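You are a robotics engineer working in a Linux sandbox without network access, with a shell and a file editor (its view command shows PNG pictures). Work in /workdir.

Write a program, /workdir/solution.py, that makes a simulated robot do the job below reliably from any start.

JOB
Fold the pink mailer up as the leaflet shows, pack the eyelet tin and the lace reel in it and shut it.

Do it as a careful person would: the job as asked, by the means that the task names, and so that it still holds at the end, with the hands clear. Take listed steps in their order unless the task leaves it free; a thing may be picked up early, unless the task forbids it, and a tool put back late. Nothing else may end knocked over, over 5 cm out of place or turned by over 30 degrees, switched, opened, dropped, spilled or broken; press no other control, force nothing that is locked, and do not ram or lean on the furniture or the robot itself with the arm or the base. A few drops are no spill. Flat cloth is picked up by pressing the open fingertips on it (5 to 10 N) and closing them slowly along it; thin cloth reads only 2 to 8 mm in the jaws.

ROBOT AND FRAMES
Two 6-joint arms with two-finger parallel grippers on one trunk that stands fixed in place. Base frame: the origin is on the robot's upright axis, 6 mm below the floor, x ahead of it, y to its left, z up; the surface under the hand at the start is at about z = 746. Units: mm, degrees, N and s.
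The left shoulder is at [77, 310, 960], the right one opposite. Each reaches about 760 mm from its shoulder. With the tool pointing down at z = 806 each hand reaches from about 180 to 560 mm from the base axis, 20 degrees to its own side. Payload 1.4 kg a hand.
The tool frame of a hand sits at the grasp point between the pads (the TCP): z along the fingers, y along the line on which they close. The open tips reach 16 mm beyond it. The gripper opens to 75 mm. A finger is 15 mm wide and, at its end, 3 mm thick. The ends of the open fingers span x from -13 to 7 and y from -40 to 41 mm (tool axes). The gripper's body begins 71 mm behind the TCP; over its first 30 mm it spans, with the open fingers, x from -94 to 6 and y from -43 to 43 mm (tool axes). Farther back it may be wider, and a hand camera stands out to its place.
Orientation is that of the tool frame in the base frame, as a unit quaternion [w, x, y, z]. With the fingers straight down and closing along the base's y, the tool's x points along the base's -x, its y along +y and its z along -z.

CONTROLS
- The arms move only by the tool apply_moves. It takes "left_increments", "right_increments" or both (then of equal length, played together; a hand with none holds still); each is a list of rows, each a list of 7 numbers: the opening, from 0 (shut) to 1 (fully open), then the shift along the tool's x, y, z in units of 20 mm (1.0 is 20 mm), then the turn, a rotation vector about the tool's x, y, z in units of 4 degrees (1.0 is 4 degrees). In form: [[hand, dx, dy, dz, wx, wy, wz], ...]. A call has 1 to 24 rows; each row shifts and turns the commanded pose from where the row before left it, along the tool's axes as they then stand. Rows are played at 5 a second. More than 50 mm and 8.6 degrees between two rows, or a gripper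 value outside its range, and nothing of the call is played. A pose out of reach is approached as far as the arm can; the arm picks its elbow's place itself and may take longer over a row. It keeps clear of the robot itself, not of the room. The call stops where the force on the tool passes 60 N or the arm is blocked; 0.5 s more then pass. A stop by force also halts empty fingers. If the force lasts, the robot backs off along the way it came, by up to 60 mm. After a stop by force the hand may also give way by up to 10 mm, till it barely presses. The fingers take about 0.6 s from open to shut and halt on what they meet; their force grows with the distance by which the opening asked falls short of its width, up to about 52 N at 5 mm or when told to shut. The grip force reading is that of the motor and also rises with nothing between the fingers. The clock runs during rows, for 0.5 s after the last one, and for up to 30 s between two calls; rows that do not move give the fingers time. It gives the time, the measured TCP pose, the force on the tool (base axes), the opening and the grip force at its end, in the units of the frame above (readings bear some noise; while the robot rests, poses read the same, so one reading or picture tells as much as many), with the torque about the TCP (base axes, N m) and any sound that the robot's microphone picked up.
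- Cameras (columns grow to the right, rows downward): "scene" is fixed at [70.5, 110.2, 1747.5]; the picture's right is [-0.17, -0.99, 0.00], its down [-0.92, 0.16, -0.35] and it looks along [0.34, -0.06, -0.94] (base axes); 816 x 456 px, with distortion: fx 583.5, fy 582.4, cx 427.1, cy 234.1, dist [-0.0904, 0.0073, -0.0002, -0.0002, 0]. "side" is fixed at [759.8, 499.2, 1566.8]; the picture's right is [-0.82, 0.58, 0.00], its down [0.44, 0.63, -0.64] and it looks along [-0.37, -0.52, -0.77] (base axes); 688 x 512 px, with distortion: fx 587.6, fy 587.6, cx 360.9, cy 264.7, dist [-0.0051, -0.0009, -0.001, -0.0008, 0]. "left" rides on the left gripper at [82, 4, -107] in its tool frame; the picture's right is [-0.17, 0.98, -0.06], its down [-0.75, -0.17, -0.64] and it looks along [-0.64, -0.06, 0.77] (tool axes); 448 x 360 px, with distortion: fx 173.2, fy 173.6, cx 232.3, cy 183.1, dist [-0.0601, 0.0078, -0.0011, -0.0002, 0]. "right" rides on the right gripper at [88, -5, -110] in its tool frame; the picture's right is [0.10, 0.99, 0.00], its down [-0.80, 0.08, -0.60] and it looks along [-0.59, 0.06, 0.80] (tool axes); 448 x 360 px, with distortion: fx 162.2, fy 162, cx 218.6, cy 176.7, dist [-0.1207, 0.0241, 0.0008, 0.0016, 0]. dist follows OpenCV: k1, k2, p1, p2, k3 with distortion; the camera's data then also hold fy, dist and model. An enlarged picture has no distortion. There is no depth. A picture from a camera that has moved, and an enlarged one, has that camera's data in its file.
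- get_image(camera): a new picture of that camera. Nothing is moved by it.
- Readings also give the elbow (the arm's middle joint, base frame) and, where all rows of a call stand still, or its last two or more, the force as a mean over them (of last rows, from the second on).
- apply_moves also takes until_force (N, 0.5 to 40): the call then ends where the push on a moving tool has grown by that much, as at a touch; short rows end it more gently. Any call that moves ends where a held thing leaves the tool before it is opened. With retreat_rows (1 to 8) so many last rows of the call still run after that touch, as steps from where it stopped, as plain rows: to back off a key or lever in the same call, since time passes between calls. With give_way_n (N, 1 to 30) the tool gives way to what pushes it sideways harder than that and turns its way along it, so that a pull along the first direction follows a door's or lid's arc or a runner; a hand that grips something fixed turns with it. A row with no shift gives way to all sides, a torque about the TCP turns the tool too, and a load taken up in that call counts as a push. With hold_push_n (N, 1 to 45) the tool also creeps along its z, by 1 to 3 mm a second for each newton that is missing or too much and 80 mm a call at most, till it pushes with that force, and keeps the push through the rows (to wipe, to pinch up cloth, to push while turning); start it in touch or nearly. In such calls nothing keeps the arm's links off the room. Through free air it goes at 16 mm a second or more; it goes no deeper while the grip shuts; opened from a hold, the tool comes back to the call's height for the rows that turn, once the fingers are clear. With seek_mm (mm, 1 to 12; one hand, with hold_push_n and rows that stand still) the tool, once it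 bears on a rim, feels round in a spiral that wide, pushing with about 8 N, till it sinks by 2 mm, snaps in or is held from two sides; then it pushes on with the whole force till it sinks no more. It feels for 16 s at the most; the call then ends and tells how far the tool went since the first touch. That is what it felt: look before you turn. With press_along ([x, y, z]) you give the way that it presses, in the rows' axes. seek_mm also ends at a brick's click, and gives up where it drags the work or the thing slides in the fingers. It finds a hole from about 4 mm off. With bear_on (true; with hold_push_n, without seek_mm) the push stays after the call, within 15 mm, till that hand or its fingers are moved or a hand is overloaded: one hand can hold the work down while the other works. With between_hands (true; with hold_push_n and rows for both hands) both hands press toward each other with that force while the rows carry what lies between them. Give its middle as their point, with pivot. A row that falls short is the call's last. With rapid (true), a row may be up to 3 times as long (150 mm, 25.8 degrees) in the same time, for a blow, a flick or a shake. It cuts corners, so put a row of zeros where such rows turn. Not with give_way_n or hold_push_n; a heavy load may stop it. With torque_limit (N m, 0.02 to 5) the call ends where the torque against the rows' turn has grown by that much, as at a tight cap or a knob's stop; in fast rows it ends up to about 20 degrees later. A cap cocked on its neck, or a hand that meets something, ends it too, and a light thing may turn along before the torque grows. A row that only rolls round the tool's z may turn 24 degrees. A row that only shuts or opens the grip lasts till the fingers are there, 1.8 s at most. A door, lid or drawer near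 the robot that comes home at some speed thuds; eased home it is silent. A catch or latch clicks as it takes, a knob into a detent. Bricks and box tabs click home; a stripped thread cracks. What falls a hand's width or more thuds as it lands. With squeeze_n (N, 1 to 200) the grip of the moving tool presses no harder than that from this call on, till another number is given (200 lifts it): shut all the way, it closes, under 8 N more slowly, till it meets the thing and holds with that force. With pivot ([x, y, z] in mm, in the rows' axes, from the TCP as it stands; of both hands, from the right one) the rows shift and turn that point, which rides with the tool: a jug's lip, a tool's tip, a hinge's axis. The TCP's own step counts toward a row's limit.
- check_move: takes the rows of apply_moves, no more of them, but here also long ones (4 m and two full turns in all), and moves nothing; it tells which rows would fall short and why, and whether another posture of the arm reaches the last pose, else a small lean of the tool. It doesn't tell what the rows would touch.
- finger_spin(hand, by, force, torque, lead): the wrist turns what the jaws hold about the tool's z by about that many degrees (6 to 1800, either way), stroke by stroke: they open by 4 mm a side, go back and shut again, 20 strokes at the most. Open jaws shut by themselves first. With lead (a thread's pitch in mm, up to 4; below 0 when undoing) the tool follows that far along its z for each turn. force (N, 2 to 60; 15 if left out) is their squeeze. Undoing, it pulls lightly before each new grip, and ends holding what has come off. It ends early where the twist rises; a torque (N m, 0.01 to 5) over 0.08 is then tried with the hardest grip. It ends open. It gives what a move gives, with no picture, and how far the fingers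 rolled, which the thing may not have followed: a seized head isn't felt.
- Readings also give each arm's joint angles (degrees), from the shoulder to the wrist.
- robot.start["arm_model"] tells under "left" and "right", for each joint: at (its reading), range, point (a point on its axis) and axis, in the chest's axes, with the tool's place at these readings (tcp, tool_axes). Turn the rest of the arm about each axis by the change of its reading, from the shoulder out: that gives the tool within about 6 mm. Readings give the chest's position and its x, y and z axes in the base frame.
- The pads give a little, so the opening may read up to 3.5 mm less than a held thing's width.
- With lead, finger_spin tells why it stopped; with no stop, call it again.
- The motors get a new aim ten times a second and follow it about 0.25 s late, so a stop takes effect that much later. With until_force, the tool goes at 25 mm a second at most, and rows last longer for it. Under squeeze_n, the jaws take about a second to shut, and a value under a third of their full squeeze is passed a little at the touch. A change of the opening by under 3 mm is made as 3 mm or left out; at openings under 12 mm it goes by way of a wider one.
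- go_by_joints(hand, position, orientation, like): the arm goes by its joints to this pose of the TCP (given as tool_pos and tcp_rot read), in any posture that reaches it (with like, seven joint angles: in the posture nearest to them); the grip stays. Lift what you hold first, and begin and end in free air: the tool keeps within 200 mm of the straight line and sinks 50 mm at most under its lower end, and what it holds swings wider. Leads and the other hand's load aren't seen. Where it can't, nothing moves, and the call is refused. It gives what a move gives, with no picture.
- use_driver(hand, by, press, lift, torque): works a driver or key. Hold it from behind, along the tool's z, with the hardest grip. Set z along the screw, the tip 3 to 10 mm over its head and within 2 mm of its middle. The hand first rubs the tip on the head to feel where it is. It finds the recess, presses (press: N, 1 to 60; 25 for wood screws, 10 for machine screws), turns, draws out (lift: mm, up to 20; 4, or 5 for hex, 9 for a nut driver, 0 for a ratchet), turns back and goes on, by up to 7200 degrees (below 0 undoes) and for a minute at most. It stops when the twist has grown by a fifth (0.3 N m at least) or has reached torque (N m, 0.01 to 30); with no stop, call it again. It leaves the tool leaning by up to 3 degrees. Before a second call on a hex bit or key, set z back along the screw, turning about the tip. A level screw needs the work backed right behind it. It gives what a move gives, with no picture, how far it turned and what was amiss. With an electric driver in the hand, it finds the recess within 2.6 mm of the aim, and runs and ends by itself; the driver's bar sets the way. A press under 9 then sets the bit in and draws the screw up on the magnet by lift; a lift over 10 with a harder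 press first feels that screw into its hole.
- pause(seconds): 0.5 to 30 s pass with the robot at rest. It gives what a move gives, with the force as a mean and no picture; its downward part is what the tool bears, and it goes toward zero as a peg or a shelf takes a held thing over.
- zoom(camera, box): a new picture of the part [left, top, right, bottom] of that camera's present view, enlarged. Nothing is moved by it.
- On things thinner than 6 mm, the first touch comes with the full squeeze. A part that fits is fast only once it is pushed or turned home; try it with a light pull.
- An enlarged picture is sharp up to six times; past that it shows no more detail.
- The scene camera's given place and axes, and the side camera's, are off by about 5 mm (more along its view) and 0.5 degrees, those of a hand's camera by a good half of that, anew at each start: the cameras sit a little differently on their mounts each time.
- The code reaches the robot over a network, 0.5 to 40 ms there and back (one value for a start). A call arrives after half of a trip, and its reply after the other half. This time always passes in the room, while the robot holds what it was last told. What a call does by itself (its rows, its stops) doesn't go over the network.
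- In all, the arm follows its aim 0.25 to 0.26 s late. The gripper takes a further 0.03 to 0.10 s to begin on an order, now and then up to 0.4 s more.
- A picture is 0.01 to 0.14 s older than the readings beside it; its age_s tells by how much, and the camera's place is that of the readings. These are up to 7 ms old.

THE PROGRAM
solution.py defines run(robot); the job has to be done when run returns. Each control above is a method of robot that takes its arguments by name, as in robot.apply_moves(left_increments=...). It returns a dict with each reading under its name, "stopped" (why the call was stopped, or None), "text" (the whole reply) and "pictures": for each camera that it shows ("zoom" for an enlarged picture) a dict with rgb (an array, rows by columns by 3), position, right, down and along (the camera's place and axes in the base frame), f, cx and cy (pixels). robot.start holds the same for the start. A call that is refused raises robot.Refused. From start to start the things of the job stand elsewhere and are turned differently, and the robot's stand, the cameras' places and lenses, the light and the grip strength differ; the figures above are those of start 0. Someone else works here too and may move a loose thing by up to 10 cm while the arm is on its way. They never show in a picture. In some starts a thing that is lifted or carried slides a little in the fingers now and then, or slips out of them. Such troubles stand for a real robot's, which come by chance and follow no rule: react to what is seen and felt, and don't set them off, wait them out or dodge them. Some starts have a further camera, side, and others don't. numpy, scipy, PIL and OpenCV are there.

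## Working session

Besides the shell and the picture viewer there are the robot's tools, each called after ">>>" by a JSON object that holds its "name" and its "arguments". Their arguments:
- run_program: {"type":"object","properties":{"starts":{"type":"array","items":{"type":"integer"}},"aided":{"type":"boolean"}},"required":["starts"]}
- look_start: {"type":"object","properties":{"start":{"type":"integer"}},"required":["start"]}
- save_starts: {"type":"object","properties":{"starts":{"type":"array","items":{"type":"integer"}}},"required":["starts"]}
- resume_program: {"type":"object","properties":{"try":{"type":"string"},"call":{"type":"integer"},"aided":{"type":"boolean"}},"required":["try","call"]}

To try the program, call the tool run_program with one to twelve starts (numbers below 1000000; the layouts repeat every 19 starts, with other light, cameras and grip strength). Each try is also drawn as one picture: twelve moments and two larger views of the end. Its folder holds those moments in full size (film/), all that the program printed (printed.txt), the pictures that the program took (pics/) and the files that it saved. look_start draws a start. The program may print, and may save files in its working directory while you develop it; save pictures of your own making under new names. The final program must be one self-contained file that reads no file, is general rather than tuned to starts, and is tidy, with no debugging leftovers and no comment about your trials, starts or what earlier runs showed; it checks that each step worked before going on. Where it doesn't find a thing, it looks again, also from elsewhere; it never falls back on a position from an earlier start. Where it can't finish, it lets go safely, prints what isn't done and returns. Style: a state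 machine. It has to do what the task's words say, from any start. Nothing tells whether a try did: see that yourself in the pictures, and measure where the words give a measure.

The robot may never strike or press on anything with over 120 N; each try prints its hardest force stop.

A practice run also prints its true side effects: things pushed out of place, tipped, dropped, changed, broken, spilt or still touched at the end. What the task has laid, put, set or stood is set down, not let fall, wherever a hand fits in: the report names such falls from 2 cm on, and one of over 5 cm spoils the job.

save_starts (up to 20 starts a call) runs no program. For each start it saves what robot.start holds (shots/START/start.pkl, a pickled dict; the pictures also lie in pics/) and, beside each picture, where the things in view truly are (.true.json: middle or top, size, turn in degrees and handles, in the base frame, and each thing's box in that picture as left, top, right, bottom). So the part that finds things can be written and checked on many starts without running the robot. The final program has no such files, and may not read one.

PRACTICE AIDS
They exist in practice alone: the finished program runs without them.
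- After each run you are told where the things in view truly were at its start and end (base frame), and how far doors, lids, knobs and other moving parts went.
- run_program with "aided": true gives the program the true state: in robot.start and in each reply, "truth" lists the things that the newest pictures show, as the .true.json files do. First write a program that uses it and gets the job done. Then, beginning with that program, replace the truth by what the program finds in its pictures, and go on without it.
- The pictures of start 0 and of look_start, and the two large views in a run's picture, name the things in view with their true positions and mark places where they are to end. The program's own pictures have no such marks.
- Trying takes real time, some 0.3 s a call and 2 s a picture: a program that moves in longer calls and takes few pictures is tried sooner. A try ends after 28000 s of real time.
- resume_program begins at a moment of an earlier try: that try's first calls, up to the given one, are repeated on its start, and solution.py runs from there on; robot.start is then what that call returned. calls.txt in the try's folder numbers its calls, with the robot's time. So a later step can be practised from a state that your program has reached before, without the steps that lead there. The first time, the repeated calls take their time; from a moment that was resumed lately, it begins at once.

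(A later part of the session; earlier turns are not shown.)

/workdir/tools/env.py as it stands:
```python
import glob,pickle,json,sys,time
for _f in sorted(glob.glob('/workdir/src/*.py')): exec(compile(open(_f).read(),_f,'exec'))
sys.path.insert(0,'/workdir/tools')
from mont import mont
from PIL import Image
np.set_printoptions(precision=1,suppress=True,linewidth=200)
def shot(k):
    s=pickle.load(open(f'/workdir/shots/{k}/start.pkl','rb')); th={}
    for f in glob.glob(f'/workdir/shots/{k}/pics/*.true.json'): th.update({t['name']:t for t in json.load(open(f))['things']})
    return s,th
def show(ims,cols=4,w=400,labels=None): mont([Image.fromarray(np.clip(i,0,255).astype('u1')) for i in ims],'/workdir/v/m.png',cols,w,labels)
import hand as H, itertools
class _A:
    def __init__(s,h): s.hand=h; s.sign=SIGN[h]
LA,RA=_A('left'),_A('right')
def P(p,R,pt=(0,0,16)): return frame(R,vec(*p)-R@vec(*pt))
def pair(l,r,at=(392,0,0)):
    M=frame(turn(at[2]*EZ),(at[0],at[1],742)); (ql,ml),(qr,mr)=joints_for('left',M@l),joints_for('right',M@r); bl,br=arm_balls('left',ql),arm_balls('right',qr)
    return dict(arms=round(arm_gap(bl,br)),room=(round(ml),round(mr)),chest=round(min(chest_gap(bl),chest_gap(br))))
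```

```bash
cd /workdir && cat src/g_job.py src/j_lid.py src/z_run.py
```

```text
# ---------------------------------------------------------------- what the job knows

BLANK_BOX = np.array([(x, y, 0) for x in (-135, 285) for y in (-230, 230)], float)
BLANK_DOTS = np.argwhere(BLANK_PANELS[::24, ::24]) * 24
DOT_PANELS = np.r_[CUT_PANELS[::3], BLANK_PANELS[tuple(BLANK_DOTS.T)] - 1]
DOT_POINTS = np.vstack([CUT_POINTS[::3], BLANK_PLAN.xy[tuple(BLANK_DOTS.T)] @ np.eye(2, 3)])
GOOD_MATCH, FAIR_MATCH, FAINT_MATCH = 0.65, 0.5, 0.33


class Job:
    """The robot, and what it knows of the mailer, the table and the things to pack."""

    def __init__(self, robot):
        self.robot, self.body = robot, Body(robot)
        self.left, self.right = self.body.left, self.body.right
        self.scene_fix = np.eye(4)
        self.overview = self.mailer = self.table = self.calibrated_at = self.held = None
        self.angles, self.seen = dict.fromkeys(PANELS, 0.0), dict.fromkeys(PANELS, 0.0)
        self.things, self.missed_at = dict.fromkeys(MARKINGS), np.zeros(3)
        self.packed, self.moved_aside, self.clicked = {}, set(), set()
        self.tries, self.failures, self.match = Counter(), 0, 1

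    def other(self, arm):
        return self.body.arms[OTHER[arm.hand]]

    def set_mailer(self, pose):
        self.mailer = self.left.work = self.right.work = pose

    def card(self):
        """Points all over the mailer as it stands."""
        return on_panels(placed_panels(self.mailer, self.angles)[DOT_PANELS], DOT_POINTS)

    def loose_things(self):
        return {name: thing for name, thing in self.things.items() if thing and name not in self.packed}

    def place_of(self, name):
        if not self.things[name]:
            raise Trouble(f'the {name} is not in sight')
        return self.things[name].place

    def scene(self, points=None):
        """A new view of the scene camera, enlarged round the points if some are given."""
        if points is None:
            picture = self.robot.get_image(camera='scene')['pictures']['scene']
        else:
            picture = self.robot.zoom(camera='scene', box=self.overview.box_round(points))['pictures']['zoom']
        return View(picture, self.scene_fix @ camera_pose(picture))

    def hand_view(self, arm):
        return View(self.robot.get_image(camera=arm.hand)['pictures'][arm.hand], arm.pose() @ arm.mount)

    def stand_back(self, *arms):
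        """Queues the way to where a hand is clear of the mailer and its camera watches it."""
        x, y, z = self.mailer[:3, 3]
        for arm in arms:
            arm.work = frame(origin=(np.clip(x, 300, 400), np.clip(y, -80, 80), z))
            arm.to((30, 230 * arm.sign, 130), across(arm, 0, 50), TIP, pace=40, swing=8)
            arm.work = self.mailer

    def see_mailer(self, moved, *arms):
        """Gives the mailer's pose, its crease angles and their match by new views, and the one from above."""
        above = self.scene(apply(self.mailer, np.vstack([BLANK_BOX, (50, 0, 230)])))
        evidence = [Evidence(view, self.mailer[:3, 3], view is above) for view in (above, *map(self.hand_view, arms))]
        evidence[0].discount(self.table, self.body.arms.values())
        pose, angles = fit_mailer(evidence, self.mailer, [self.angles, self.seen], moved)
        return pose, angles, np.mean([view.fill(placed_panels(pose, angles)) for view in evidence]), above

    def glance(self, holder):
        """Looks where the mailer has got to while a hand holds its back wall."""
        pose, angles, *_ = self.see_mailer(['back'], self.other(holder))
        if np.linalg.norm(pose[:3, 3] - self.mailer[:3, 3]) > 40:
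            raise Trouble('the mailer has slid away')
        self.set_mailer(pose)
        self.angles.update(back=angles['back'], lid=angles['lid'])

    def look(self, moved=()):
        """Takes the hands clear and looks at the mailer and the things. A thing that is hidden keeps its place."""
        self.stand_back(self.left, self.right)
        self.body.play()
        pose, self.seen, self.match, above = self.see_mailer(moved, self.left, self.right)
        self.angles = dict(self.seen)
        self.set_mailer(pose)
        for name, thing in self.loose_things().items():
            if not self.spot(name, above, thing.place, 170) and self.in_sight(above, thing.place):
                self.things[name] = None

    def in_sight(self, view, place):
        """Tells whether a view shows a thing at this place, with no hand and no lid before it."""
        lid = self.card()[self.card()[:, 2] > self.table.height + 70]
        balls = [(lid, np.full(len(lid), -20))] + [arm.balls(arm.joints()[0]) for arm in (self.left, self.right)]
        ray = unit(view.pose[:3, 3] - place)
        return (view.holds(view.pixels(place + oval(45, 45)[0])).all()
                and all((np.linalg.norm(np.cross(middles - place, ray), axis=1) > radii + 40).all() for middles, radii in balls))

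    def spot(self, name, view, *near):
        """Looks for a thing in a view, and notes where it is. Tells whether it was found."""
        thing = find_thing(view, self.table, name, *near)
        expected = near and np.linalg.norm(thing.place - near[0]) < 15
        if thing.match < (FAIR_MATCH if expected else GOOD_MATCH) or near and not self.in_sight(view, thing.place):
            return False
        self.things[name] = thing
        x, y, _ = apply(inverse(self.mailer), thing.place)
        if abs(x) < 35 and abs(y) < 55 and min(self.angles[hand + ' outer'] for hand in HANDS) > 80:
            self.packed[name] = y
        return True


def sight_blank(job, rough):
    """The flat blank's pose as the scene camera sees it."""
    view = job.scene(apply(rough, BLANK_BOX))
    told, view.pose = view.pose, inverse(rough) @ view.pose
    if not sight_flat_blank(view, (16, 8, 5, 3, 2)):
        raise Trouble('the flat mailer is not where it was seen')
    return told @ inverse(view.pose)


def calibrate(job, rough):
    """Calibrates the scene camera and both arms on the flat blank."""
    park(job.body, job.left, job.right)
    seen = sight_blank(job, rough)
    blank = frame(turn(turn_of(seen[:3, :3]) * EZ), (*seen[:2, 3], (rough if job.table else seen)[2, 3]))
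    fix = blank @ inverse(seen)
    job.scene_fix, job.overview.pose = fix @ job.scene_fix, fix @ job.overview.pose
    for arm in (job.left, job.right):
        model = calibrate_arm(job.body, arm, blank)
        if abs(apply(sight_blank(job, blank), BLANK_BOX) - apply(blank, BLANK_BOX))[:, :2].max() > 3:
            raise Trouble('the flat mailer was moved')
        arm.errors, arm.stand, arm.mount = model
        job.body.forget_moves()
    job.calibrated_at = blank[:3, 3]
    return blank


def survey(job):
    """Finds the flat blank, calibrates on it, and maps the table."""
    park(job.body, job.left, job.right)
    job.overview = job.scene()
    rough, score = find_flat_blank(job.overview, vec(400, 0), TABLE_HEIGHT)
    if score < 12:
        raise Trouble('the flat mailer is not in sight')
    blank = calibrate(job, rough)
    job.overview = job.scene()
    job.table = Table(job.overview, blank)
    job.set_mailer(blank)
    for name in job.things:
        if job.spot(name, job.overview):
            job.table.free(job.things[name].place)


def seek_things(job):
    """Looks for missing things with the arms out of the way, then enlarged, then from the hands."""
    def views():
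        park(job.body, job.left, job.right)
        yield job.scene()
        for x, y in itertools.product((330, 580), (0, 280, -280)):
            if job.overview.holds(job.overview.pixels((x, y, job.table.height))):
                yield job.scene(vec(x, y, job.table.height) + 180 * vec((1, 1, 0), (1, -1, 0), (-1, 1, 0), (-1, -1, 0)))
        for arm in (job.left, job.right):
            for x, y in ((300, 400), (430, 380), (430, 230)):
                arm.to((x, y * arm.sign, job.table.height + 130), DOWN, TIP, 74, pace=40)
                job.body.play()
                yield job.hand_view(arm)

    for view in views():
        if all([job.things[name] or job.spot(name, view) for name in job.things]):
            return


# ---------------------------------------------------------------- shutting the lid

ON_FLAP = vec(241, 12, -CARD / 2)


def on_lid(job, panel, point, **angles):
    return apply(panel_poses({**job.angles, **angles})[panel], point)


def take_lid(job, arm, panel, hold, out):
    """Pinches the standing lid, or its flap, from above."""
    rotation = along(arm, out, job.angles['back'] + job.angles['lid'] + job.angles['flap'] - 90)
    arm.to(on_lid(job, panel, (275, 130 * arm.sign, 0)), rotation, PINCH, 60, pace=40)
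    arm.to(on_lid(job, panel, hold + (30, 22 * arm.sign, 0)))
    arm.to(on_lid(job, panel, hold), pace=15)
    job.body.play(squeeze_n=200)
    pinch(job.body, arm, None, 22)


def fold_wing(job, arm):
    holder, s = job.other(arm), arm.sign
    take_lid(job, holder, 'lid', vec(197, 44 * holder.sign, 0), 38)
    job.angles['lid'] = 90 - job.angles['back']
    holder.to(on_lid(job, 'lid', (197, 44 * holder.sign, 0)), along(holder, 38), force=-3 * EZ, rows=3)
    sweep_flat(job, arm, on_lid(job, 'lid', (153, 67 * s, 0)), s * EY, -EX, 33, along(arm, 58), 14)
    job.stand_back(arm)
    job.body.play()
    leave_pinch(holder)
    job.angles[arm.hand + ' wing'] = 100


def hold_side_wall(job, arm):
    """Holds the tray down by the top of a side wall. The rear finger keeps farther out, clear of the wing's way."""
    arm.to((-11, 110 * arm.sign, 95), turn(4 * arm.sign * EZ) @ along(arm, 70), CORNER, 54, pace=40)
    press_on_side_wall(job, arm, 17)


def leave_side_wall(arm):
    arm.to(rows=3)
    arm.by((0, 30 * arm.sign, 25))


def crease_flap(job):
    """Pinches the tuck flap from above and turns it forward while the lid stays upright."""
    body, arm, holder = job.body, job.right, job.left
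    hold, upright = vec(240, -25, 0), 90 - job.angles['back']

    def take(lid, flap, **how):
        arm.to(on_lid(job, 'flap', hold, lid=upright + lid, flap=flap), along(arm, 30, lid + flap), **how)
        brace(holder, arm)

    hold_side_wall(job, holder)
    take_lid(job, arm, 'flap', hold, 30)
    for angle in np.linspace(job.angles['flap'], 88, 14):
        take(-angle / 11, angle, force=min(angle / 20, 1.2) * EX)
    body.play()
    body.pause(SETTING_TIME)
    for angle in (75, 65, 55, 50):
        take(0, angle)
    arm.to(grip=45, rows=3)
    arm.by(-60 * arm.goal[:3, 2] @ arm.work[:3, :3])
    arm.by(-70 * EY)
    body.play()
    leave_side_wall(holder)
    job.angles.update(lid=upright, flap=50)


def straddle(arm, lid, flap, slack=0, rear=False):
    """The move that puts one fingertip on the flap and the other, the rear one, behind the lid."""
    poses = panel_poses({'back': 90, 'lid': lid, 'flap': flap})
    lean = max(lid - 45, -10)
    tip, normal, jaws = apply(poses['flap'], ON_FLAP), poses['lid'][:3, 2], vec(cos(lean), 0, sin(lean))
    grip = slack + (apply(poses['lid'], ON_FLAP) - tip) @ normal / (jaws @ normal)
    return dict(place=tip + rear * grip * jaws, rotation=along(arm, 35, lean),
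                point=(6.5, (rear - 0.5) * arm.sign * grip, 16), grip=grip, pace=10)


def lid_axes(lid):
    """The ways from the finger on the flap toward the lid's hinge and onward round it."""
    return vec((sin(lid + 22), -cos(lid + 22)), (0, 0), (-cos(lid + 22), -sin(lid + 22)))


def tuck_flap(job):
    """Bends the flap in, takes the corner of lid and flap between the fingers, and leads the flap behind the front wall."""
    body, arm, holder = job.body, job.right, job.left
    hold_side_wall(job, holder)
    first = on_lid(job, 'flap', ON_FLAP)
    arm.to(first + (0, 150 * arm.sign, 40), along(arm, 35, -10), (6.5, -20 * arm.sign, 16), 40, pace=40)
    arm.to(first + (8, 0, 16))
    body.play(squeeze_n=200)
    bend = [(np.interp(share, (0, 0.45), (job.angles['lid'] + job.angles['back'] - 90, 35)),
             np.interp(share, (0, 0.45, 1), (job.angles['flap'], 80, 122)),
             np.interp(share, (0, 0.7, 1), (3, 8, 3))) for share in np.linspace(0, 1, 19)]
    lead(job, arm, [straddle(arm, *step) for step in bend], [lid_axes(lid) for lid, *_ in bend], vec(3, 1.5))
    arm.to(**straddle(arm, 35, 122), force=arm.force @ arm.work[:3, :3], rows=4)
    angles = range(35, 69, 3)
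    lead(job, arm, [straddle(arm, lid, 122, rear=True) for lid in angles], [lid_axes(lid) for lid in angles], vec(2.5, 2.2))
    shut_lid(job, arm, angles[-1])


def ease_off_lid(arm):
    """Queues lifting the fingers so slowly that the lid gains no swing."""
    arm.to(rows=5)
    arm.by(21 * EZ, pace=1)
    arm.by(90 * EZ)


def shut_lid(job, arm, start):
    """Takes the one finger off the flap and the holding hand out of the wing's way, and presses the lid shut."""
    holder, rear = job.other(arm), (6.5, arm.sign * arm.grip / 2, 16)
    spot = apply(inverse(job.mailer @ panel_poses({'back': 90, 'lid': start})['lid']) @ arm.goal, rear)

    def press(*steps):
        for lid, lean, grip in steps:
            arm.to(on_lid(job, 'lid', spot, back=90, lid=lid), along(arm, 35, lean), (6.5, arm.sign * grip / 2, 16), grip,
                   force=-(lid - 48) / 4 * EZ, rows=2)
        job.body.play()

    holder.to(force=-12 * EZ, rows=6)
    press((start, 16, 57), (start, 8, 60), (71, 2, 66))
    leave_side_wall(holder)
    job.body.play()
    press((76, -2, 74), (83, -4, 74), (90, -6, 74))
    job.body.pause(SETTING_TIME)
    ease_off_lid(arm)
    job.angles.update(lid=91, flap=89)


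def press_lid_home(job):
    arm = job.right
    arm.to((-20, 130 * arm.sign, 110), along(arm, 20), CORNER, 30, pace=40)
    arm.to((-20, 0, 85))
    arm.to((-20, 0, 62), force=-2 * EZ, pace=5)
    arm.to(force=-12 * EZ, rows=4)
    job.body.play()
    ease_off_lid(arm)
    job.angles['lid'] = 91


def open_lid(job):
    """Pushes the lid back up by the edge of its flap, where the flap has missed the tray."""
    arm, holder = job.right, job.left

    def edge(lid):
        return on_lid(job, 'flap', (260.5, 10, 0), lid=lid) - (4, 0, 12)

    hold_side_wall(job, holder)
    start = job.angles['lid']
    arm.to(edge(start) + (-20, 130 * arm.sign, 30), along(arm, 45), CORNER, 0, pace=40)
    arm.to(edge(start) - 14 * EX)
    job.body.play()
    for lid in np.linspace(start, -8, 14):
        arm.to(edge(lid), force=(2, 0, 1))
    job.body.play()
    job.body.pause(SETTING_TIME)
    arm.to(edge(20))
    arm.by((-30, 130 * arm.sign, 0))
    job.body.play()
    leave_side_wall(holder)
    job.angles['lid'] = 10


# ---------------------------------------------------------------- the state machine

# What a state does, how to tell that it is done, the creases that it moves, how often it is tried,
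# for how many states from this one on the mailer's place is chosen, whether the work can go on without it,
# and what is rehearsed in place of its act.
State = namedtuple('State', 'act done moves tries plans optional stand_in', defaults=((), 4, 1, False, None))


def at_least(**least):
    return lambda job: all(job.angles[name] >= angle for name, angle in least.items())


def either(*tests):
    return lambda job: any(test(job) for test in tests)


def side_states(hand):
    """The states that fold one side of the mailer, with the hand of that side."""
    def by_hand(act):
        return lambda job: act(job, job.body.arms[hand])

    def folded(panel, angle, or_else):
        return either(at_least(**{f'{hand} {panel}': angle}), or_else), [f'{hand} {panel}']

    def creased(job):
        return job.angles[wall[1]] + job.angles[wall[2]] >= (25 if job.angles[wall[0]] >= 35 else 75)

    def seated(job):
        return hand in job.clicked and job.tries[f'press the {hand} tab home'] > 0

    wall = [f'{hand} {panel}' for panel in ('outer', 'top', 'inner')]
    locked = at_least(**{wall[0]: 82})
    return {
        'back ear': State(by_hand(fold_back_ear), *folded('back ear', 75, at_least(back=20)), 6, 3),
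        'front ear': State(by_hand(fold_front_ear), *folded('front ear', 62, creased)),
        'outer wall': State(by_hand(lift_side_wall), either(creased, locked), wall),
        'inner wall': State(by_hand(lock_side_wall), locked, wall + ['back'], 5),
        'tab': State(by_hand(press_tab_home), seated, ['back'], 1, optional=True),
        'wing': State(by_hand(fold_wing), *folded('wing', 80, at_least(flap=25))),
    }


def packing(name):
    return State(lambda job: pack(job, name), lambda job: name in job.packed, tries=7, stand_in=reach_into_tray)


SHUT = either(at_least(lid=74, flap=72), at_least(lid=85))
LEFT, RIGHT = side_states('left'), side_states('right')
STATES = {
    'find the blank': State(survey, lambda job: job.mailer is not None, plans=0),
    'make out how the mailer lies': State(lambda job: job.body.pause(2), lambda job: job.match > GOOD_MATCH,
                                          ['base', 'front', 'back', 'lid', 'left outer', 'right outer'], 3, 0),
    'fold a first ear': State(fold_first_ear, either(LEFT['back ear'].done, RIGHT['back ear'].done),
                              ['left back ear', 'right back ear'], 8),
    'fold the left back ear': LEFT['back ear'],
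    'fold the right back ear': RIGHT['back ear'],
    'set the base down': State(set_base_down, lambda job: job.angles['base'] < 10, ['base'], 6, 0),
    'raise the back wall': State(raise_back_wall, either(at_least(back=30), at_least(front=65)), ['back'], 6),
    'lift the front wall': State(raise_front_wall, at_least(front=25), ['base', 'front', 'back']),
    'steady the back wall': State(raise_back_wall, either(at_least(back=43), at_least(front=65)), ['back'], 1, optional=True),
    'stand the front wall up': State(fold_front_wall, at_least(front=74), ['front'], plans=9),
    'fold the right front ear': RIGHT['front ear'],
    'fold the left front ear': LEFT['front ear'],
    'raise the left outer wall': LEFT['outer wall'],
    'lock the left inner wall': LEFT['inner wall'],
    'press the left tab home': LEFT['tab'],
    'raise the right outer wall': RIGHT['outer wall'],
    'lock the right inner wall': RIGHT['inner wall'],
    'press the right tab home': RIGHT['tab']._replace(tries=2),
    'press the left tab again': LEFT['tab']._replace(tries=2),
    'pack the eyelet tin': packing('eyelet tin'),
    'pack the lace reel': packing('lace reel'),
    'fold the left wing': LEFT['wing'],
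    'fold the right wing': RIGHT['wing'],
    'stand the lid up': State(open_lid, either(lambda job: job.angles['lid'] < 34, SHUT), ['lid', 'flap'], 6),
    'crease the tuck flap': State(crease_flap, at_least(flap=33), ['flap']),
    'shut the lid': State(tuck_flap, SHUT, ['lid', 'flap'], 5),
    'press the lid home': State(press_lid_home, at_least(lid=90), ['lid'], 1, optional=True),
    'make the lid stay down': State(press_lid_home, at_least(lid=83), ['lid'], 2),
}


def states_left(job):
    return [name for name, state in STATES.items()
            if not (state.done(job) or state.optional and job.tries[name] >= state.tries)]


def unless_done(state):
    return lambda job: state.done(job) or (state.stand_in or state.act)(job)


def preparations(job, state):
    """The names and acts of what has to come before a state: finding things, moving them aside, shifting the mailer."""
    if job.mailer is not None and not all(job.things.values()):
        yield 'look for the things', seek_things
    if not state.plans:
        return
    coming = [STATES[name] for name in states_left(job)[:1 if job.failures else state.plans]]
    rehearsal = Rehearsal(job, *(unless_done(later) for later in coming for _ in range(2) if later.plans))
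    spot, back = job.mailer, inverse(job.mailer)
    if handles(job) and (margin := rehearsal.margin()) < 4 + 3 * job.failures:
        better, better_margin = best_spot(job, rehearsal.margin)
        spot = better if better_margin > margin + 3 else spot
    card = job.card()
    low = card[card[:, 2] < job.table.height + THING_HEIGHT + 6]
    zone = np.vstack([apply(spot @ back, rehearsal.low_points()), *(apply(pose @ back, low) for pose in way_to(job, spot)[0])])
    for name, thing in job.loose_things().items():
        behind_lid = job.angles['back'] < 60 and abs(thing.place[1] - HOME[1]) < 170
        if behind_lid or np.linalg.norm((zone - thing.place)[:, :2], axis=1).min() < THING_RADIUS[name] + 4:
            yield f'move the {name} aside', lambda job, name=name: set_aside(job, name, np.vstack([zone, low]))
    if spot is not job.mailer:
        yield 'shift the mailer', lambda job: shift_mailer(job, spot)
    if job.angles['back'] < 8 and np.linalg.norm(job.mailer[:3, 3] - job.calibrated_at) > 70:
        yield 'calibrate anew', lambda job: calibrate(job, job.mailer)


def let_go(job):
    """Sets a held thing down and draws the open hands back and up, last the one that holds the mailer."""
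    body, mishaps = job.body, contextlib.suppress(Trouble, job.robot.Refused)
    arms = sorted(body.arms.values(), key=lambda arm: (arm.holds(0.8, 5), -arm.force[2]))
    pressing = [arm for arm in arms if arm.grip > 0 and arm.force[2] < -11]
    if job.held:
        with mishaps:
            body.forget_moves()
            put_back(job)
    for arm in arms:
        for _ in range(3):
            with mishaps:
                body.forget_moves()
                arm.to(point=TIP, grip=arm.grip if arm in pressing else 74 if arm.holds(5, 76) else 30, rows=4)
                with mishaps:
                    arm.by(14 * (arm in pressing) * EZ, pace=5)
                    arm.by(-50 * arm.goal[:3, 2] @ arm.work[:3, :3], pace=10)
                with mishaps:
                    arm.by((0, 25 * arm.sign, 70))
                body.play(squeeze_n=200)
                break


def perform(job, name, act, moves):
    """Carries an act out and looks at what came of it."""
    try:
        act(job)
        job.look(moves)
    except (Trouble, job.robot.Refused) as trouble:
        print(f'{name}: {trouble}')
        let_go(job)
        if job.mailer is not None:
            with contextlib.suppress(Trouble, job.robot.Refused):
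                job.look(moves)


def work(job):
    """The machine's state is always the first one that the cameras don't show as done."""
    tries = job.tries
    while (left := states_left(job)) and tries[name := left[0]] < STATES[name].tries:
        state, job.failures = STATES[name], tries[name]
        for step, act in preparations(job, state):
            if tries[name, tries[name], step] < 4:
                tries[name, tries[name], step] += 1
                perform(job, step, act, ())
                break
        else:
            perform(job, name, state.act, state.moves)
            tries[name] += 1
    if left:
        print('Not done: ' + ', '.join(left))
    else:
        print('The mailer is folded, packed and shut.', *(f'Its {hand} tab gave no click.' for hand in set(HANDS) - job.clicked))


def run(robot):
    work(Job(robot))
```

```bash
cd /workdir && cat src/c_utable.py src/d_arm.py
```

```text
# ---------------------------------------------------------------- the table and the things on it

TABLE_PLAN = Plan((140, -560), (800, 560), 2)
CLUTTER_HEIGHT = 20
THING_HEIGHT = 17.5
Thing = namedtuple('Thing', 'match place yaw scale')


def slopes(image):
    """The slope of an image on a plan, along x and along y."""
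    return np.stack([cv2.Sobel(image, -1, 0, 1), cv2.Sobel(image, -1, 1, 0)], -1) / 8


def distance_from(mask):
    """For each cell of the table's plan how far it is from a mask; below 0 within it."""
    outside, inside = (cv2.distanceTransform(part.astype('u1'), cv2.DIST_L2, 5) for part in (mask == 0, mask > 0))
    return np.clip(outside - inside, -300, 300) * TABLE_PLAN.step


class Table:
    """Where the table top is bare, where other things stand on it, and where it ends."""

    def __init__(self, view, blank):
        self.height = blank[2, 3] - CARD / 2
        pixels = TABLE_PLAN.pixels(view, self.height)
        self.seen = view.holds(pixels)
        shades = np.log(sample(view.rgb, pixels) + 20)
        edges = np.linalg.norm(slopes(shades), axis=-1).max(-1) > 0.042
        edges = cv2.morphologyEx(edges.astype('u1'), cv2.MORPH_OPEN, np.ones((2, 2)))
        card = cv2.dilate(TABLE_PLAN.mask([apply(blank, outline) for *_, outline in PANELS.values()]), disc(4))
        smooth = cv2.morphologyEx((self.seen & (edges + card == 0)).astype('u1'), cv2.MORPH_OPEN, disc(4))
        parts = cv2.connectedComponents(smooth)[1]
        beside = (cv2.dilate(card, disc(10)) & smooth) > 0
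        tint = shades - np.median(shades[beside], 0)
        bare = np.isin(parts, parts[beside & (np.ptp(tint, axis=-1) < 0.05) & (abs(tint[..., 1]) < 0.3)])
        under_base = np.round(TABLE_PLAN.cells(apply(blank, PANELS['base'][3]))).astype('i4')
        hull = cv2.convexHull(np.vstack([cv2.findNonZero(bare.astype('u1')).reshape(-1, 2), under_base]))
        top = cv2.fillConvexPoly(np.zeros_like(card), hull, 1)
        self.from_edge = distance_from(top == 0)
        near_side = np.maximum.accumulate(top, 0) == 0
        clutter = self.seen & ~bare & ~near_side & (card == 0)
        self.clutter = cv2.morphologyEx(clutter.astype('u1'), cv2.MORPH_OPEN, disc(3))
        self.from_clutter = distance_from(self.clutter)

    def free(self, place):
        """Notes that what stands at a place is a thing of the job, not clutter."""
        self.clutter[np.linalg.norm(TABLE_PLAN.xy - place[:2], axis=-1) < 48] = 0
        self.clutter = cv2.morphologyEx(self.clutter, cv2.MORPH_OPEN, disc(3))
        self.from_clutter = distance_from(self.clutter)

    def look_up(self, distances, points):
        return sample(distances, np.clip(TABLE_PLAN.cells(points), 0, vec(*distances.shape[::-1]) - 1))

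    def gaps(self, points):
        """How far points are from the clutter, which is taken to be the higher the wider it is."""
        beside = self.look_up(self.from_clutter, points)
        return beside + np.maximum(points[:, 2] - self.height - CLUTTER_HEIGHT, 0)

    def inset(self, points):
        return self.look_up(self.from_edge, points)


def oval(half_length, half_width):
    angles = np.radians(np.arange(0, 360, 9))
    round_one = np.column_stack([np.cos(angles), np.sin(angles), 0 * angles])
    return round_one * (half_length, half_width, 0), unit(round_one * (half_width, half_length, 0))


# Outlines on a thing's top: points, outward normals, and whether it gets brighter (1), darker (-1) or either outward.
MARKINGS = {
    'lace reel': [(*oval(11.3, 11.3), 1), (*oval(25.8, 25.8), -1)],
    'eyelet tin': [(*oval(27.5, 18), -1), (*rim_of(vec((30, 21, 0), (-30, 21, 0), (-30, -21, 0), (30, -21, 0))), 0)],
}


def edge_ways(normals):
    """An edge's direction with its sense, and without it."""
    x, y = normals[..., 0], normals[..., 1]
    return np.stack([x, y, x * x - y * y, 2 * x * y], -1)


def marking(name, yaw, scale):
    """Points on a thing's outlines, and weights on the edge ways that are expected there."""
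    rotation = turn(yaw * EZ).T
    weights = [edge_ways(normals @ rotation) * (sense, sense, 1 - abs(sense), 1 - abs(sense)) / (2 * len(normals))
               for _, normals, sense in MARKINGS[name]]
    return scale * np.vstack([points for points, *_ in MARKINGS[name]]) @ rotation, np.vstack(weights)


def find_thing(view, table, name, middle=vec(470, 0), reach=560):
    """The best match for a thing within reach of a place. One that stands free counts for more."""
    plan = Plan(np.maximum(middle[:2] - reach, (120, -600)), np.minimum(middle[:2] + reach, (820, 600)), 2)
    top = table.height + THING_HEIGHT
    slope = slopes(np.log(sample(view.rgb[..., 1], plan.pixels(view, top)) + 20))
    steep = np.linalg.norm(slope, axis=-1, keepdims=True)
    ways = (edge_ways(unit(slope)) * steep / (steep + 0.02)).astype('f4')
    ring = cv2.circle(np.zeros((65, 65), 'f4'), (32, 32), 28, 1, 6)
    crowded = cv2.filter2D(sample(table.clutter, TABLE_PLAN.cells(plan.xy)).astype('f4'), -1, 0.3 * ring / ring.sum())
    found = []
    for yaw in range(0, 180, 12) if 'tin' in name else [0]:
        points, weights = marking(name, yaw, 1)
        template = np.zeros((41, 41, 4), 'f4')
        np.add.at(template, tuple(np.round(points[:, :2] / 2).astype(int).T + 20), weights)
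        _, match, _, (column, row) = cv2.minMaxLoc(cv2.matchTemplate(ways, template, cv2.TM_CCORR) - crowded[20:-20, 20:-20])
        found.append((match, *plan.xy[row + 20, column + 20], yaw, 1))

    def score(x):
        points, weights = marking(name, x[2], np.clip(x[3], 0.88, 1.12))
        return (sample(ways, plan.cells(points[:, :2] + x[:2])) * weights).sum() - sample(crowded, plan.cells([x]))[0]

    x = climb(score, vec(*max(found)[1:]), vec(1, 1, 3, 0.04), 10)
    return Thing(score(x), vec(*x[:2], table.height), x[2], np.clip(x[3], 0.88, 1.12))


# ---------------------------------------------------------------- moving the arms

TIP = vec(0, 0, 16)
NO_FORCE = vec(0, 0, 0)
STIFFNESS = vec(80, 80, 80, 10, 10, 10)
FRICTION = vec(0.23, 0.23, 0.23, 0.42, 0.45, 0.38)
DROOP = vec(0, 0.015, 0.015, 0, 0, 0)
LINK_MASSES = (1.4, 0.9, 0.46, 0.4, 0.7)
CHEST_ROOM = 22


class Trouble(Exception):
    """A step can't go on as planned."""


def reading(reply, hand):
    w, x, y, z = reply[hand + '_tcp_rot']
    return frame(Rotation.from_quat([x, y, z, w]).as_matrix(), reply[hand + '_tool_pos'])


def blend(first, last, share, point=TIP):
    """A pose between two others, with the given point of the tool on a straight line."""
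    rotation = first[:3, :3] @ turn(share * turn_of(first[:3, :3].T @ last[:3, :3]))
    return frame(rotation, (1 - share) * apply(first, point) + share * apply(last, point) - rotation @ point)


def rows_between(first, last, millimetres, degrees):
    step = inverse(first) @ last
    return int(np.ceil(max(np.linalg.norm(step[:3, 3]) / millimetres, np.linalg.norm(turn_of(step[:3, :3])) / degrees)))


def joint_torques(places, axes, point, force):
    return (np.cross(point - places, force) * axes).sum(1) / 1000


def weight_torques(hand, q):
    pose, places, axes = chain(hand, q)
    middles = [*(places[1:4] + places[2:5]) / 2, places[4], apply(pose, (-44, 0, -90))]
    return sum(joint_torques(places, axes, middle, -9.81 * mass * EZ) * (np.arange(6) <= link)
               for link, (middle, mass) in enumerate(zip(middles, LINK_MASSES), 1))


def error_causes(hand, q, lag=np.zeros(6)):
    """What parts the true joint angles from their readings: offset, sag, play under weight, play when driven."""
    weight = weight_torques(hand, q)
    return np.array([np.ones(6), weight, np.tanh(weight / 0.05), np.tanh(lag / 0.1)])


class Arm:
    """One arm, its calibration and the moves that are queued for it."""

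    def __init__(self, hand, start):
        self.hand, self.sign = hand, SIGN[hand]
        self.errors, self.stand = np.zeros((4, 6)), np.eye(4)
        self.read = self.commanded = self.aim = self.goal = reading(start, hand)
        self.mount = inverse(self.read) @ camera_pose(start['pictures'][hand])
        self.width = self.grip = min(start[hand + '_gripper_width'], 75)
        self.q, self.lead = joints_for(hand, self.read)[0], np.zeros(6)
        self.work, self.point, self.force = np.eye(4), TIP, NO_FORCE
        self.queue = []

    def joints(self):
        """The joint readings and the causes of their errors."""
        q = joints_for(self.hand, self.read)[0]
        return q, error_causes(self.hand, q, joints_for(self.hand, self.commanded)[0] - q)

    def pose(self):
        q, causes = self.joints()
        return self.stand @ chain(self.hand, q + (self.errors * causes).sum(0))[0]

    def place(self):
        """Where the tool's working point is, in the frame of the work."""
        return apply(inverse(self.work) @ self.pose(), self.point)

    def lag(self):
        return apply(inverse(self.work) @ self.goal, self.point) - self.place()

    def joints_at(self, pose):
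        """Joint angles for a pose, and how far they and their readings stay inside their limits."""
        q, room = joints_for(self.hand, inverse(self.stand) @ pose)
        return q, min(room, *(q - self.errors[0] - JOINT_LOW), *(JOINT_HIGH - q + self.errors[0]))

    def holds(self, least, most):
        return least < self.width < most

    def balls(self, q):
        middles, radii = arm_balls(self.hand, q)
        return apply(self.stand, middles), radii

    def joints_near(self, pose):
        """Joint angles for a pose; at the end of its reach the hand leans a little toward the shoulder."""
        tip = apply(pose, self.point)
        axis = unit(np.cross(tip - (60, 300 * self.sign, 0), EZ))
        for lean in np.arange(0, 12, 0.5):
            q, room = self.joints_at(about(tip, lean * axis) @ pose)
            if room > 0:
                return q
        raise Trouble(f'the {self.hand} arm does not reach')

    def to(self, place=None, rotation=None, point=None, grip=None, force=NO_FORCE, pace=25, swing=7, rows=1):
        """Queues a straight move of the working point in the frame of the work, pushing with a force at its end."""
        self.point = self.point if point is None else vec(*point)
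        self.grip = self.grip if grip is None else grip
        now = inverse(self.work) @ self.goal
        place = apply(now, self.point) if place is None else vec(*place)
        rotation = now[:3, :3] if rotation is None else rotation
        first, last = self.goal, self.work @ frame(rotation, place - rotation @ self.point)
        before, after = self.force, self.work[:3, :3] @ vec(*force)
        count = max(rows, rows_between(first, last, pace, swing))
        for share in np.arange(1, count + 1) / count:
            self.add(blend(first, last, share, self.point), before + share * (after - before), pace >= 40 and share < 1)

    def by(self, shift, **how):
        self.to(apply(inverse(self.work) @ self.goal, self.point) + shift, **how)

    def read_joints(self, q):
        """What the joints read where they truly have these angles, and the torques of the arm's weight."""
        causes = error_causes(self.hand, q)
        return q - (self.errors * causes).sum(0), causes[1]

    def yielding(self, q, point, force):
        """How far the soft joints give way when a point of the tool pushes with a force."""
        pose, places, axes = chain(self.hand, q)
        return np.degrees(joint_torques(places, axes, apply(pose, point), force) / STIFFNESS)

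    def add(self, goal, force, on_the_way):
        """Queues the command under which the arm comes to a pose and pushes there. A mere way may bend round the chest."""
        q, weight = self.read_joints(self.joints_near(goal))
        friction = FRICTION + 0.055 * abs(weight)
        self.lead = np.clip(self.lead + 8 * (q - self.q), -friction, friction)
        for share in (1, 0.8, 0.6, 0.3, 0):
            aim = q + self.lead + self.yielding(q, self.point, force * (share, share, 1)) - DROOP * weight
            aim = np.clip(aim, JOINT_LOW + 0.5, JOINT_HIGH - 0.5)
            if chest_gap(arm_balls(self.hand, aim, self.grip)) > CHEST_ROOM:
                self.goal, self.force, self.q = goal, force, q
                self.queue.append((chain(self.hand, aim)[0], self.grip, q))
                return
        if not on_the_way:
            raise Trouble(f'the {self.hand} hand would come too near the chest')
        self.add(frame(origin=(4, 0, 4)) @ goal, force, True)

    def row(self, aim, grip):
        step = inverse(self.commanded) @ aim
        self.commanded = aim
        return [float(np.clip(grip / 75, 0, 1)), *step[:3, 3] / 20, *turn_of(step[:3, :3]) / 4]


class Body:
    """Both arms and the calls that move them."""

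    def __init__(self, robot):
        self.robot = robot
        self.arms = {hand: Arm(hand, robot.start) for hand in HANDS}
        self.left, self.right = self.arms.values()
        self.news = ''

    def take(self, reply):
        self.news += reply['text']
        for hand, arm in self.arms.items():
            arm.read, arm.width = reading(reply, hand), reply[hand + '_gripper_width']

    def pause(self, seconds):
        self.take(self.robot.pause(seconds=seconds))

    def check_apart(self):
        paths = [[arm.balls(2 * q - arm.read_joints(q)[0]) for *_, q in arm.queue or [(arm.q,)]] for arm in self.arms.values()]
        for row in range(max(map(len, paths))):
            if arm_gap(*(path[min(row, len(path) - 1)] for path in paths)) < -4:
                raise Trouble('the arms would meet')

    def play(self, loaded=False, **options):
        """Plays the queued moves of both arms together, and goes on where card slipped or an arm fell a little short."""
        self.check_apart()
        shortfall = 0
        while self.left.queue or self.right.queue:
            moving = [arm for arm in self.arms.values() if arm.queue]
            rows, steps = {arm.hand: [] for arm in moving}, []
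            for step in range(max(len(arm.queue) for arm in moving)):
                targets = [(arm, arm.commanded, *arm.queue[min(step, len(arm.queue) - 1)][:2]) for arm in moving]
                count = max(1, *(rows_between(first, last, 45, 8.4) for _, first, last, _ in targets))
                if len(steps) + count > 24:
                    break
                steps += [step] * count
                for arm, first, last, grip in targets:
                    rows[arm.hand] += [arm.row(blend(first, last, (k + 1) / count), grip) for k in range(count)]
            reply = self.robot.apply_moves(**{hand + '_increments': rows[hand] for hand in rows}, **options)
            self.take(reply)
            short = re.search(r'out of reach.*short by ([\d.]+) mm', reply['text'])
            stop = re.search(r'row (\d+)', reply['stopped'] or short and short[0] or '')
            played = steps[min(int(stop[1]), len(steps)) - 1 if stop else -1] + 1
            for arm in moving:
                arm.aim, arm.queue = arm.queue[:played][-1][0], arm.queue[played:]
            if reply['stopped'] or short:
                options = {}
                for arm in self.arms.values():
                    arm.commanded = arm.read if reply['stopped'] else self.settle(arm)
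                    arm.queue = arm.queue or [(arm.aim, arm.grip, arm.q)]
                if reply['stopped'] and (loaded or 'left the tool' not in reply['stopped']):
                    raise Trouble(reply['stopped'])
                shortfall += float(short[1]) + 3 if short else 0
                if shortfall > 40:
                    raise Trouble('an arm falls short of its aim')

    def settle(self, arm):
        """Makes the pose where a hand is its commanded one, and gives that."""
        pose = arm.read
        x, y, z, w = Rotation.from_matrix(pose[:3, :3]).as_quat()
        try:
            self.take(self.robot.go_by_joints(hand=arm.hand, position=pose[:3, 3].tolist(), orientation=[w, x, y, z]))
        except self.robot.Refused:
            return arm.aim
        return pose

    def forget_moves(self):
        for arm in self.arms.values():
            arm.queue, arm.goal, arm.force, arm.q = [], arm.pose(), NO_FORCE, arm.joints()[0]


def sin(degrees):
    return np.sin(np.radians(degrees))


def cos(degrees):
    return np.cos(np.radians(degrees))


def across(arm, back=0, out=0):
    """The jaws close along y, the camera is toward the robot; the hand leans back and out to its own side."""
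    return turn(-arm.sign * out * EX) @ turn(-back * EY) @ DOWN


def along(arm, out=0, back=0):
    """The jaws close along x, the camera is on the outside; the hand leans out to its own side and back."""
    return turn(-back * EY) @ turn(-arm.sign * out * EX) @ turn(-arm.sign * 90 * EZ) @ DOWN
```

```bash
cd /workdir && ls; ls tries 2>/dev/null | tail -5; d=$(ls -d */144_start269 144_start269 2>/dev/null | head -1); echo $d; ls $d $d/pics | head -150 | tr '\n' ' '; cat tools/tray.py; cat mk.sh
```

```text
b.sh
dbg
exp
lg.sh
lk.sh
lt.sh
mk.sh
ml.sh
o.sh
p.sh
pics
runs
s.sh
shots
solution.py
src
start0
t.sh
tools
v
x
runs/144_start269
runs/144_start269: calls.txt film film.png pics printed.txt solution.py  runs/144_start269/pics: 000_left.json 000_left.png 000_right.json 000_right.png 000_scene.json 000_scene.png 000_side.json 000_side.png 002_scene.json 002_scene.png 004_zoom.json 004_zoom.png 006_left.json 006_left.png 009_left.json 009_left.png 011_left.json 011_left.png 013_left.json 013_left.png 015_left.json 015_left.png 018_left.json 018_left.png 020_left.json 020_left.png 022_left.json 022_left.png 025_left.json 025_left.png 027_left.json 027_left.png 029_left.json 029_left.png 032_zoom.json 032_zoom.png 034_right.json 034_right.png 037_right.json 037_right.png 039_right.json 039_right.png 041_right.json 041_right.png 043_right.json 043_right.png 046_right.json 046_right.png 048_right.json 048_right.png 050_right.json 050_right.png 053_right.json 053_right.png 055_right.json 055_right.png 057_right.json 057_right.png 060_zoom.json 060_zoom.png 061_scene.json 061_scene.png 063_zoom.json 063_zoom.png 064_left.json 064_left.png 065_right.json 065_right.png 069_left.json 069_left.png 076_zoom.json 076_zoom.png 077_left.json 077_left.png 078_right.json 078_right.png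 099_zoom.json 099_zoom.png 100_left.json 100_left.png 101_right.json 101_right.png 108_zoom.json 108_zoom.png 109_left.json 109_left.png 110_right.json 110_right.png 129_zoom.json 129_zoom.png 130_left.json 130_left.png 131_right.json 131_right.png 134_scene.json 134_scene.png 136_zoom.json 136_zoom.png 137_left.json 137_left.png 138_right.json 138_right.png 144_zoom.json 144_zoom.png 145_left.json 145_left.png 146_right.json 146_right.png 156_zoom.json 156_zoom.png 157_left.json 157_left.png 158_right.json 158_right.png 168_zoom.json 168_zoom.png 169_left.json 169_left.png 170_right.json 170_right.png 181_zoom.json 181_zoom.png 182_left.json 182_left.png 183_right.json 183_right.png 194_zoom.json 194_zoom.png 195_left.json 195_left.png 196_right.json 196_right.png 202_zoom.json 202_zoom.png 203_left.json 203_left.png 204_right.json 204_right.png 219_zoom.json 219_zoom.png 220_left.json exec(open('/workdir/tools/env.py').read())
d=sys.argv[1]; fs=sorted(glob.glob('/workdir/runs/%s/pics/*zoom.png'%d))[int(sys.argv[2]):]; ims=[]
for f in fs:
    im=np.array(Image.open(f).convert('RGB')); h,w=im.shape[:2]; ims.append(im[h//2-150:h//2+130,w//2-160:w//2+160])
show(ims,5,260,[f[-12:-9] for f in fs])
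# usage: mk.sh "<cfg dict>" [mark.pkl] [extra.py]
cd /workdir; python3 - "$1" "$2" > /tmp/res.py <<'PY'
import sys
print('\nCFG=dict(%s)'%sys.argv[1]); print('RESUME=',[open(f if 'pkl' in f else 'runs/%s_start%s/mark_%03d.pkl'%(*f.split(':')[:2],int(f.split(':')[2])),'rb').read() for f in sys.argv[2].split()])
PY
cat src/*.py /tmp/res.py dbg/dbg.py $3 > solution.py; [ "$N" = 0 ] || python3 tools/mock2.py 2>&1 | grep -v '\^\^' | tail -${N:-25}; date
```

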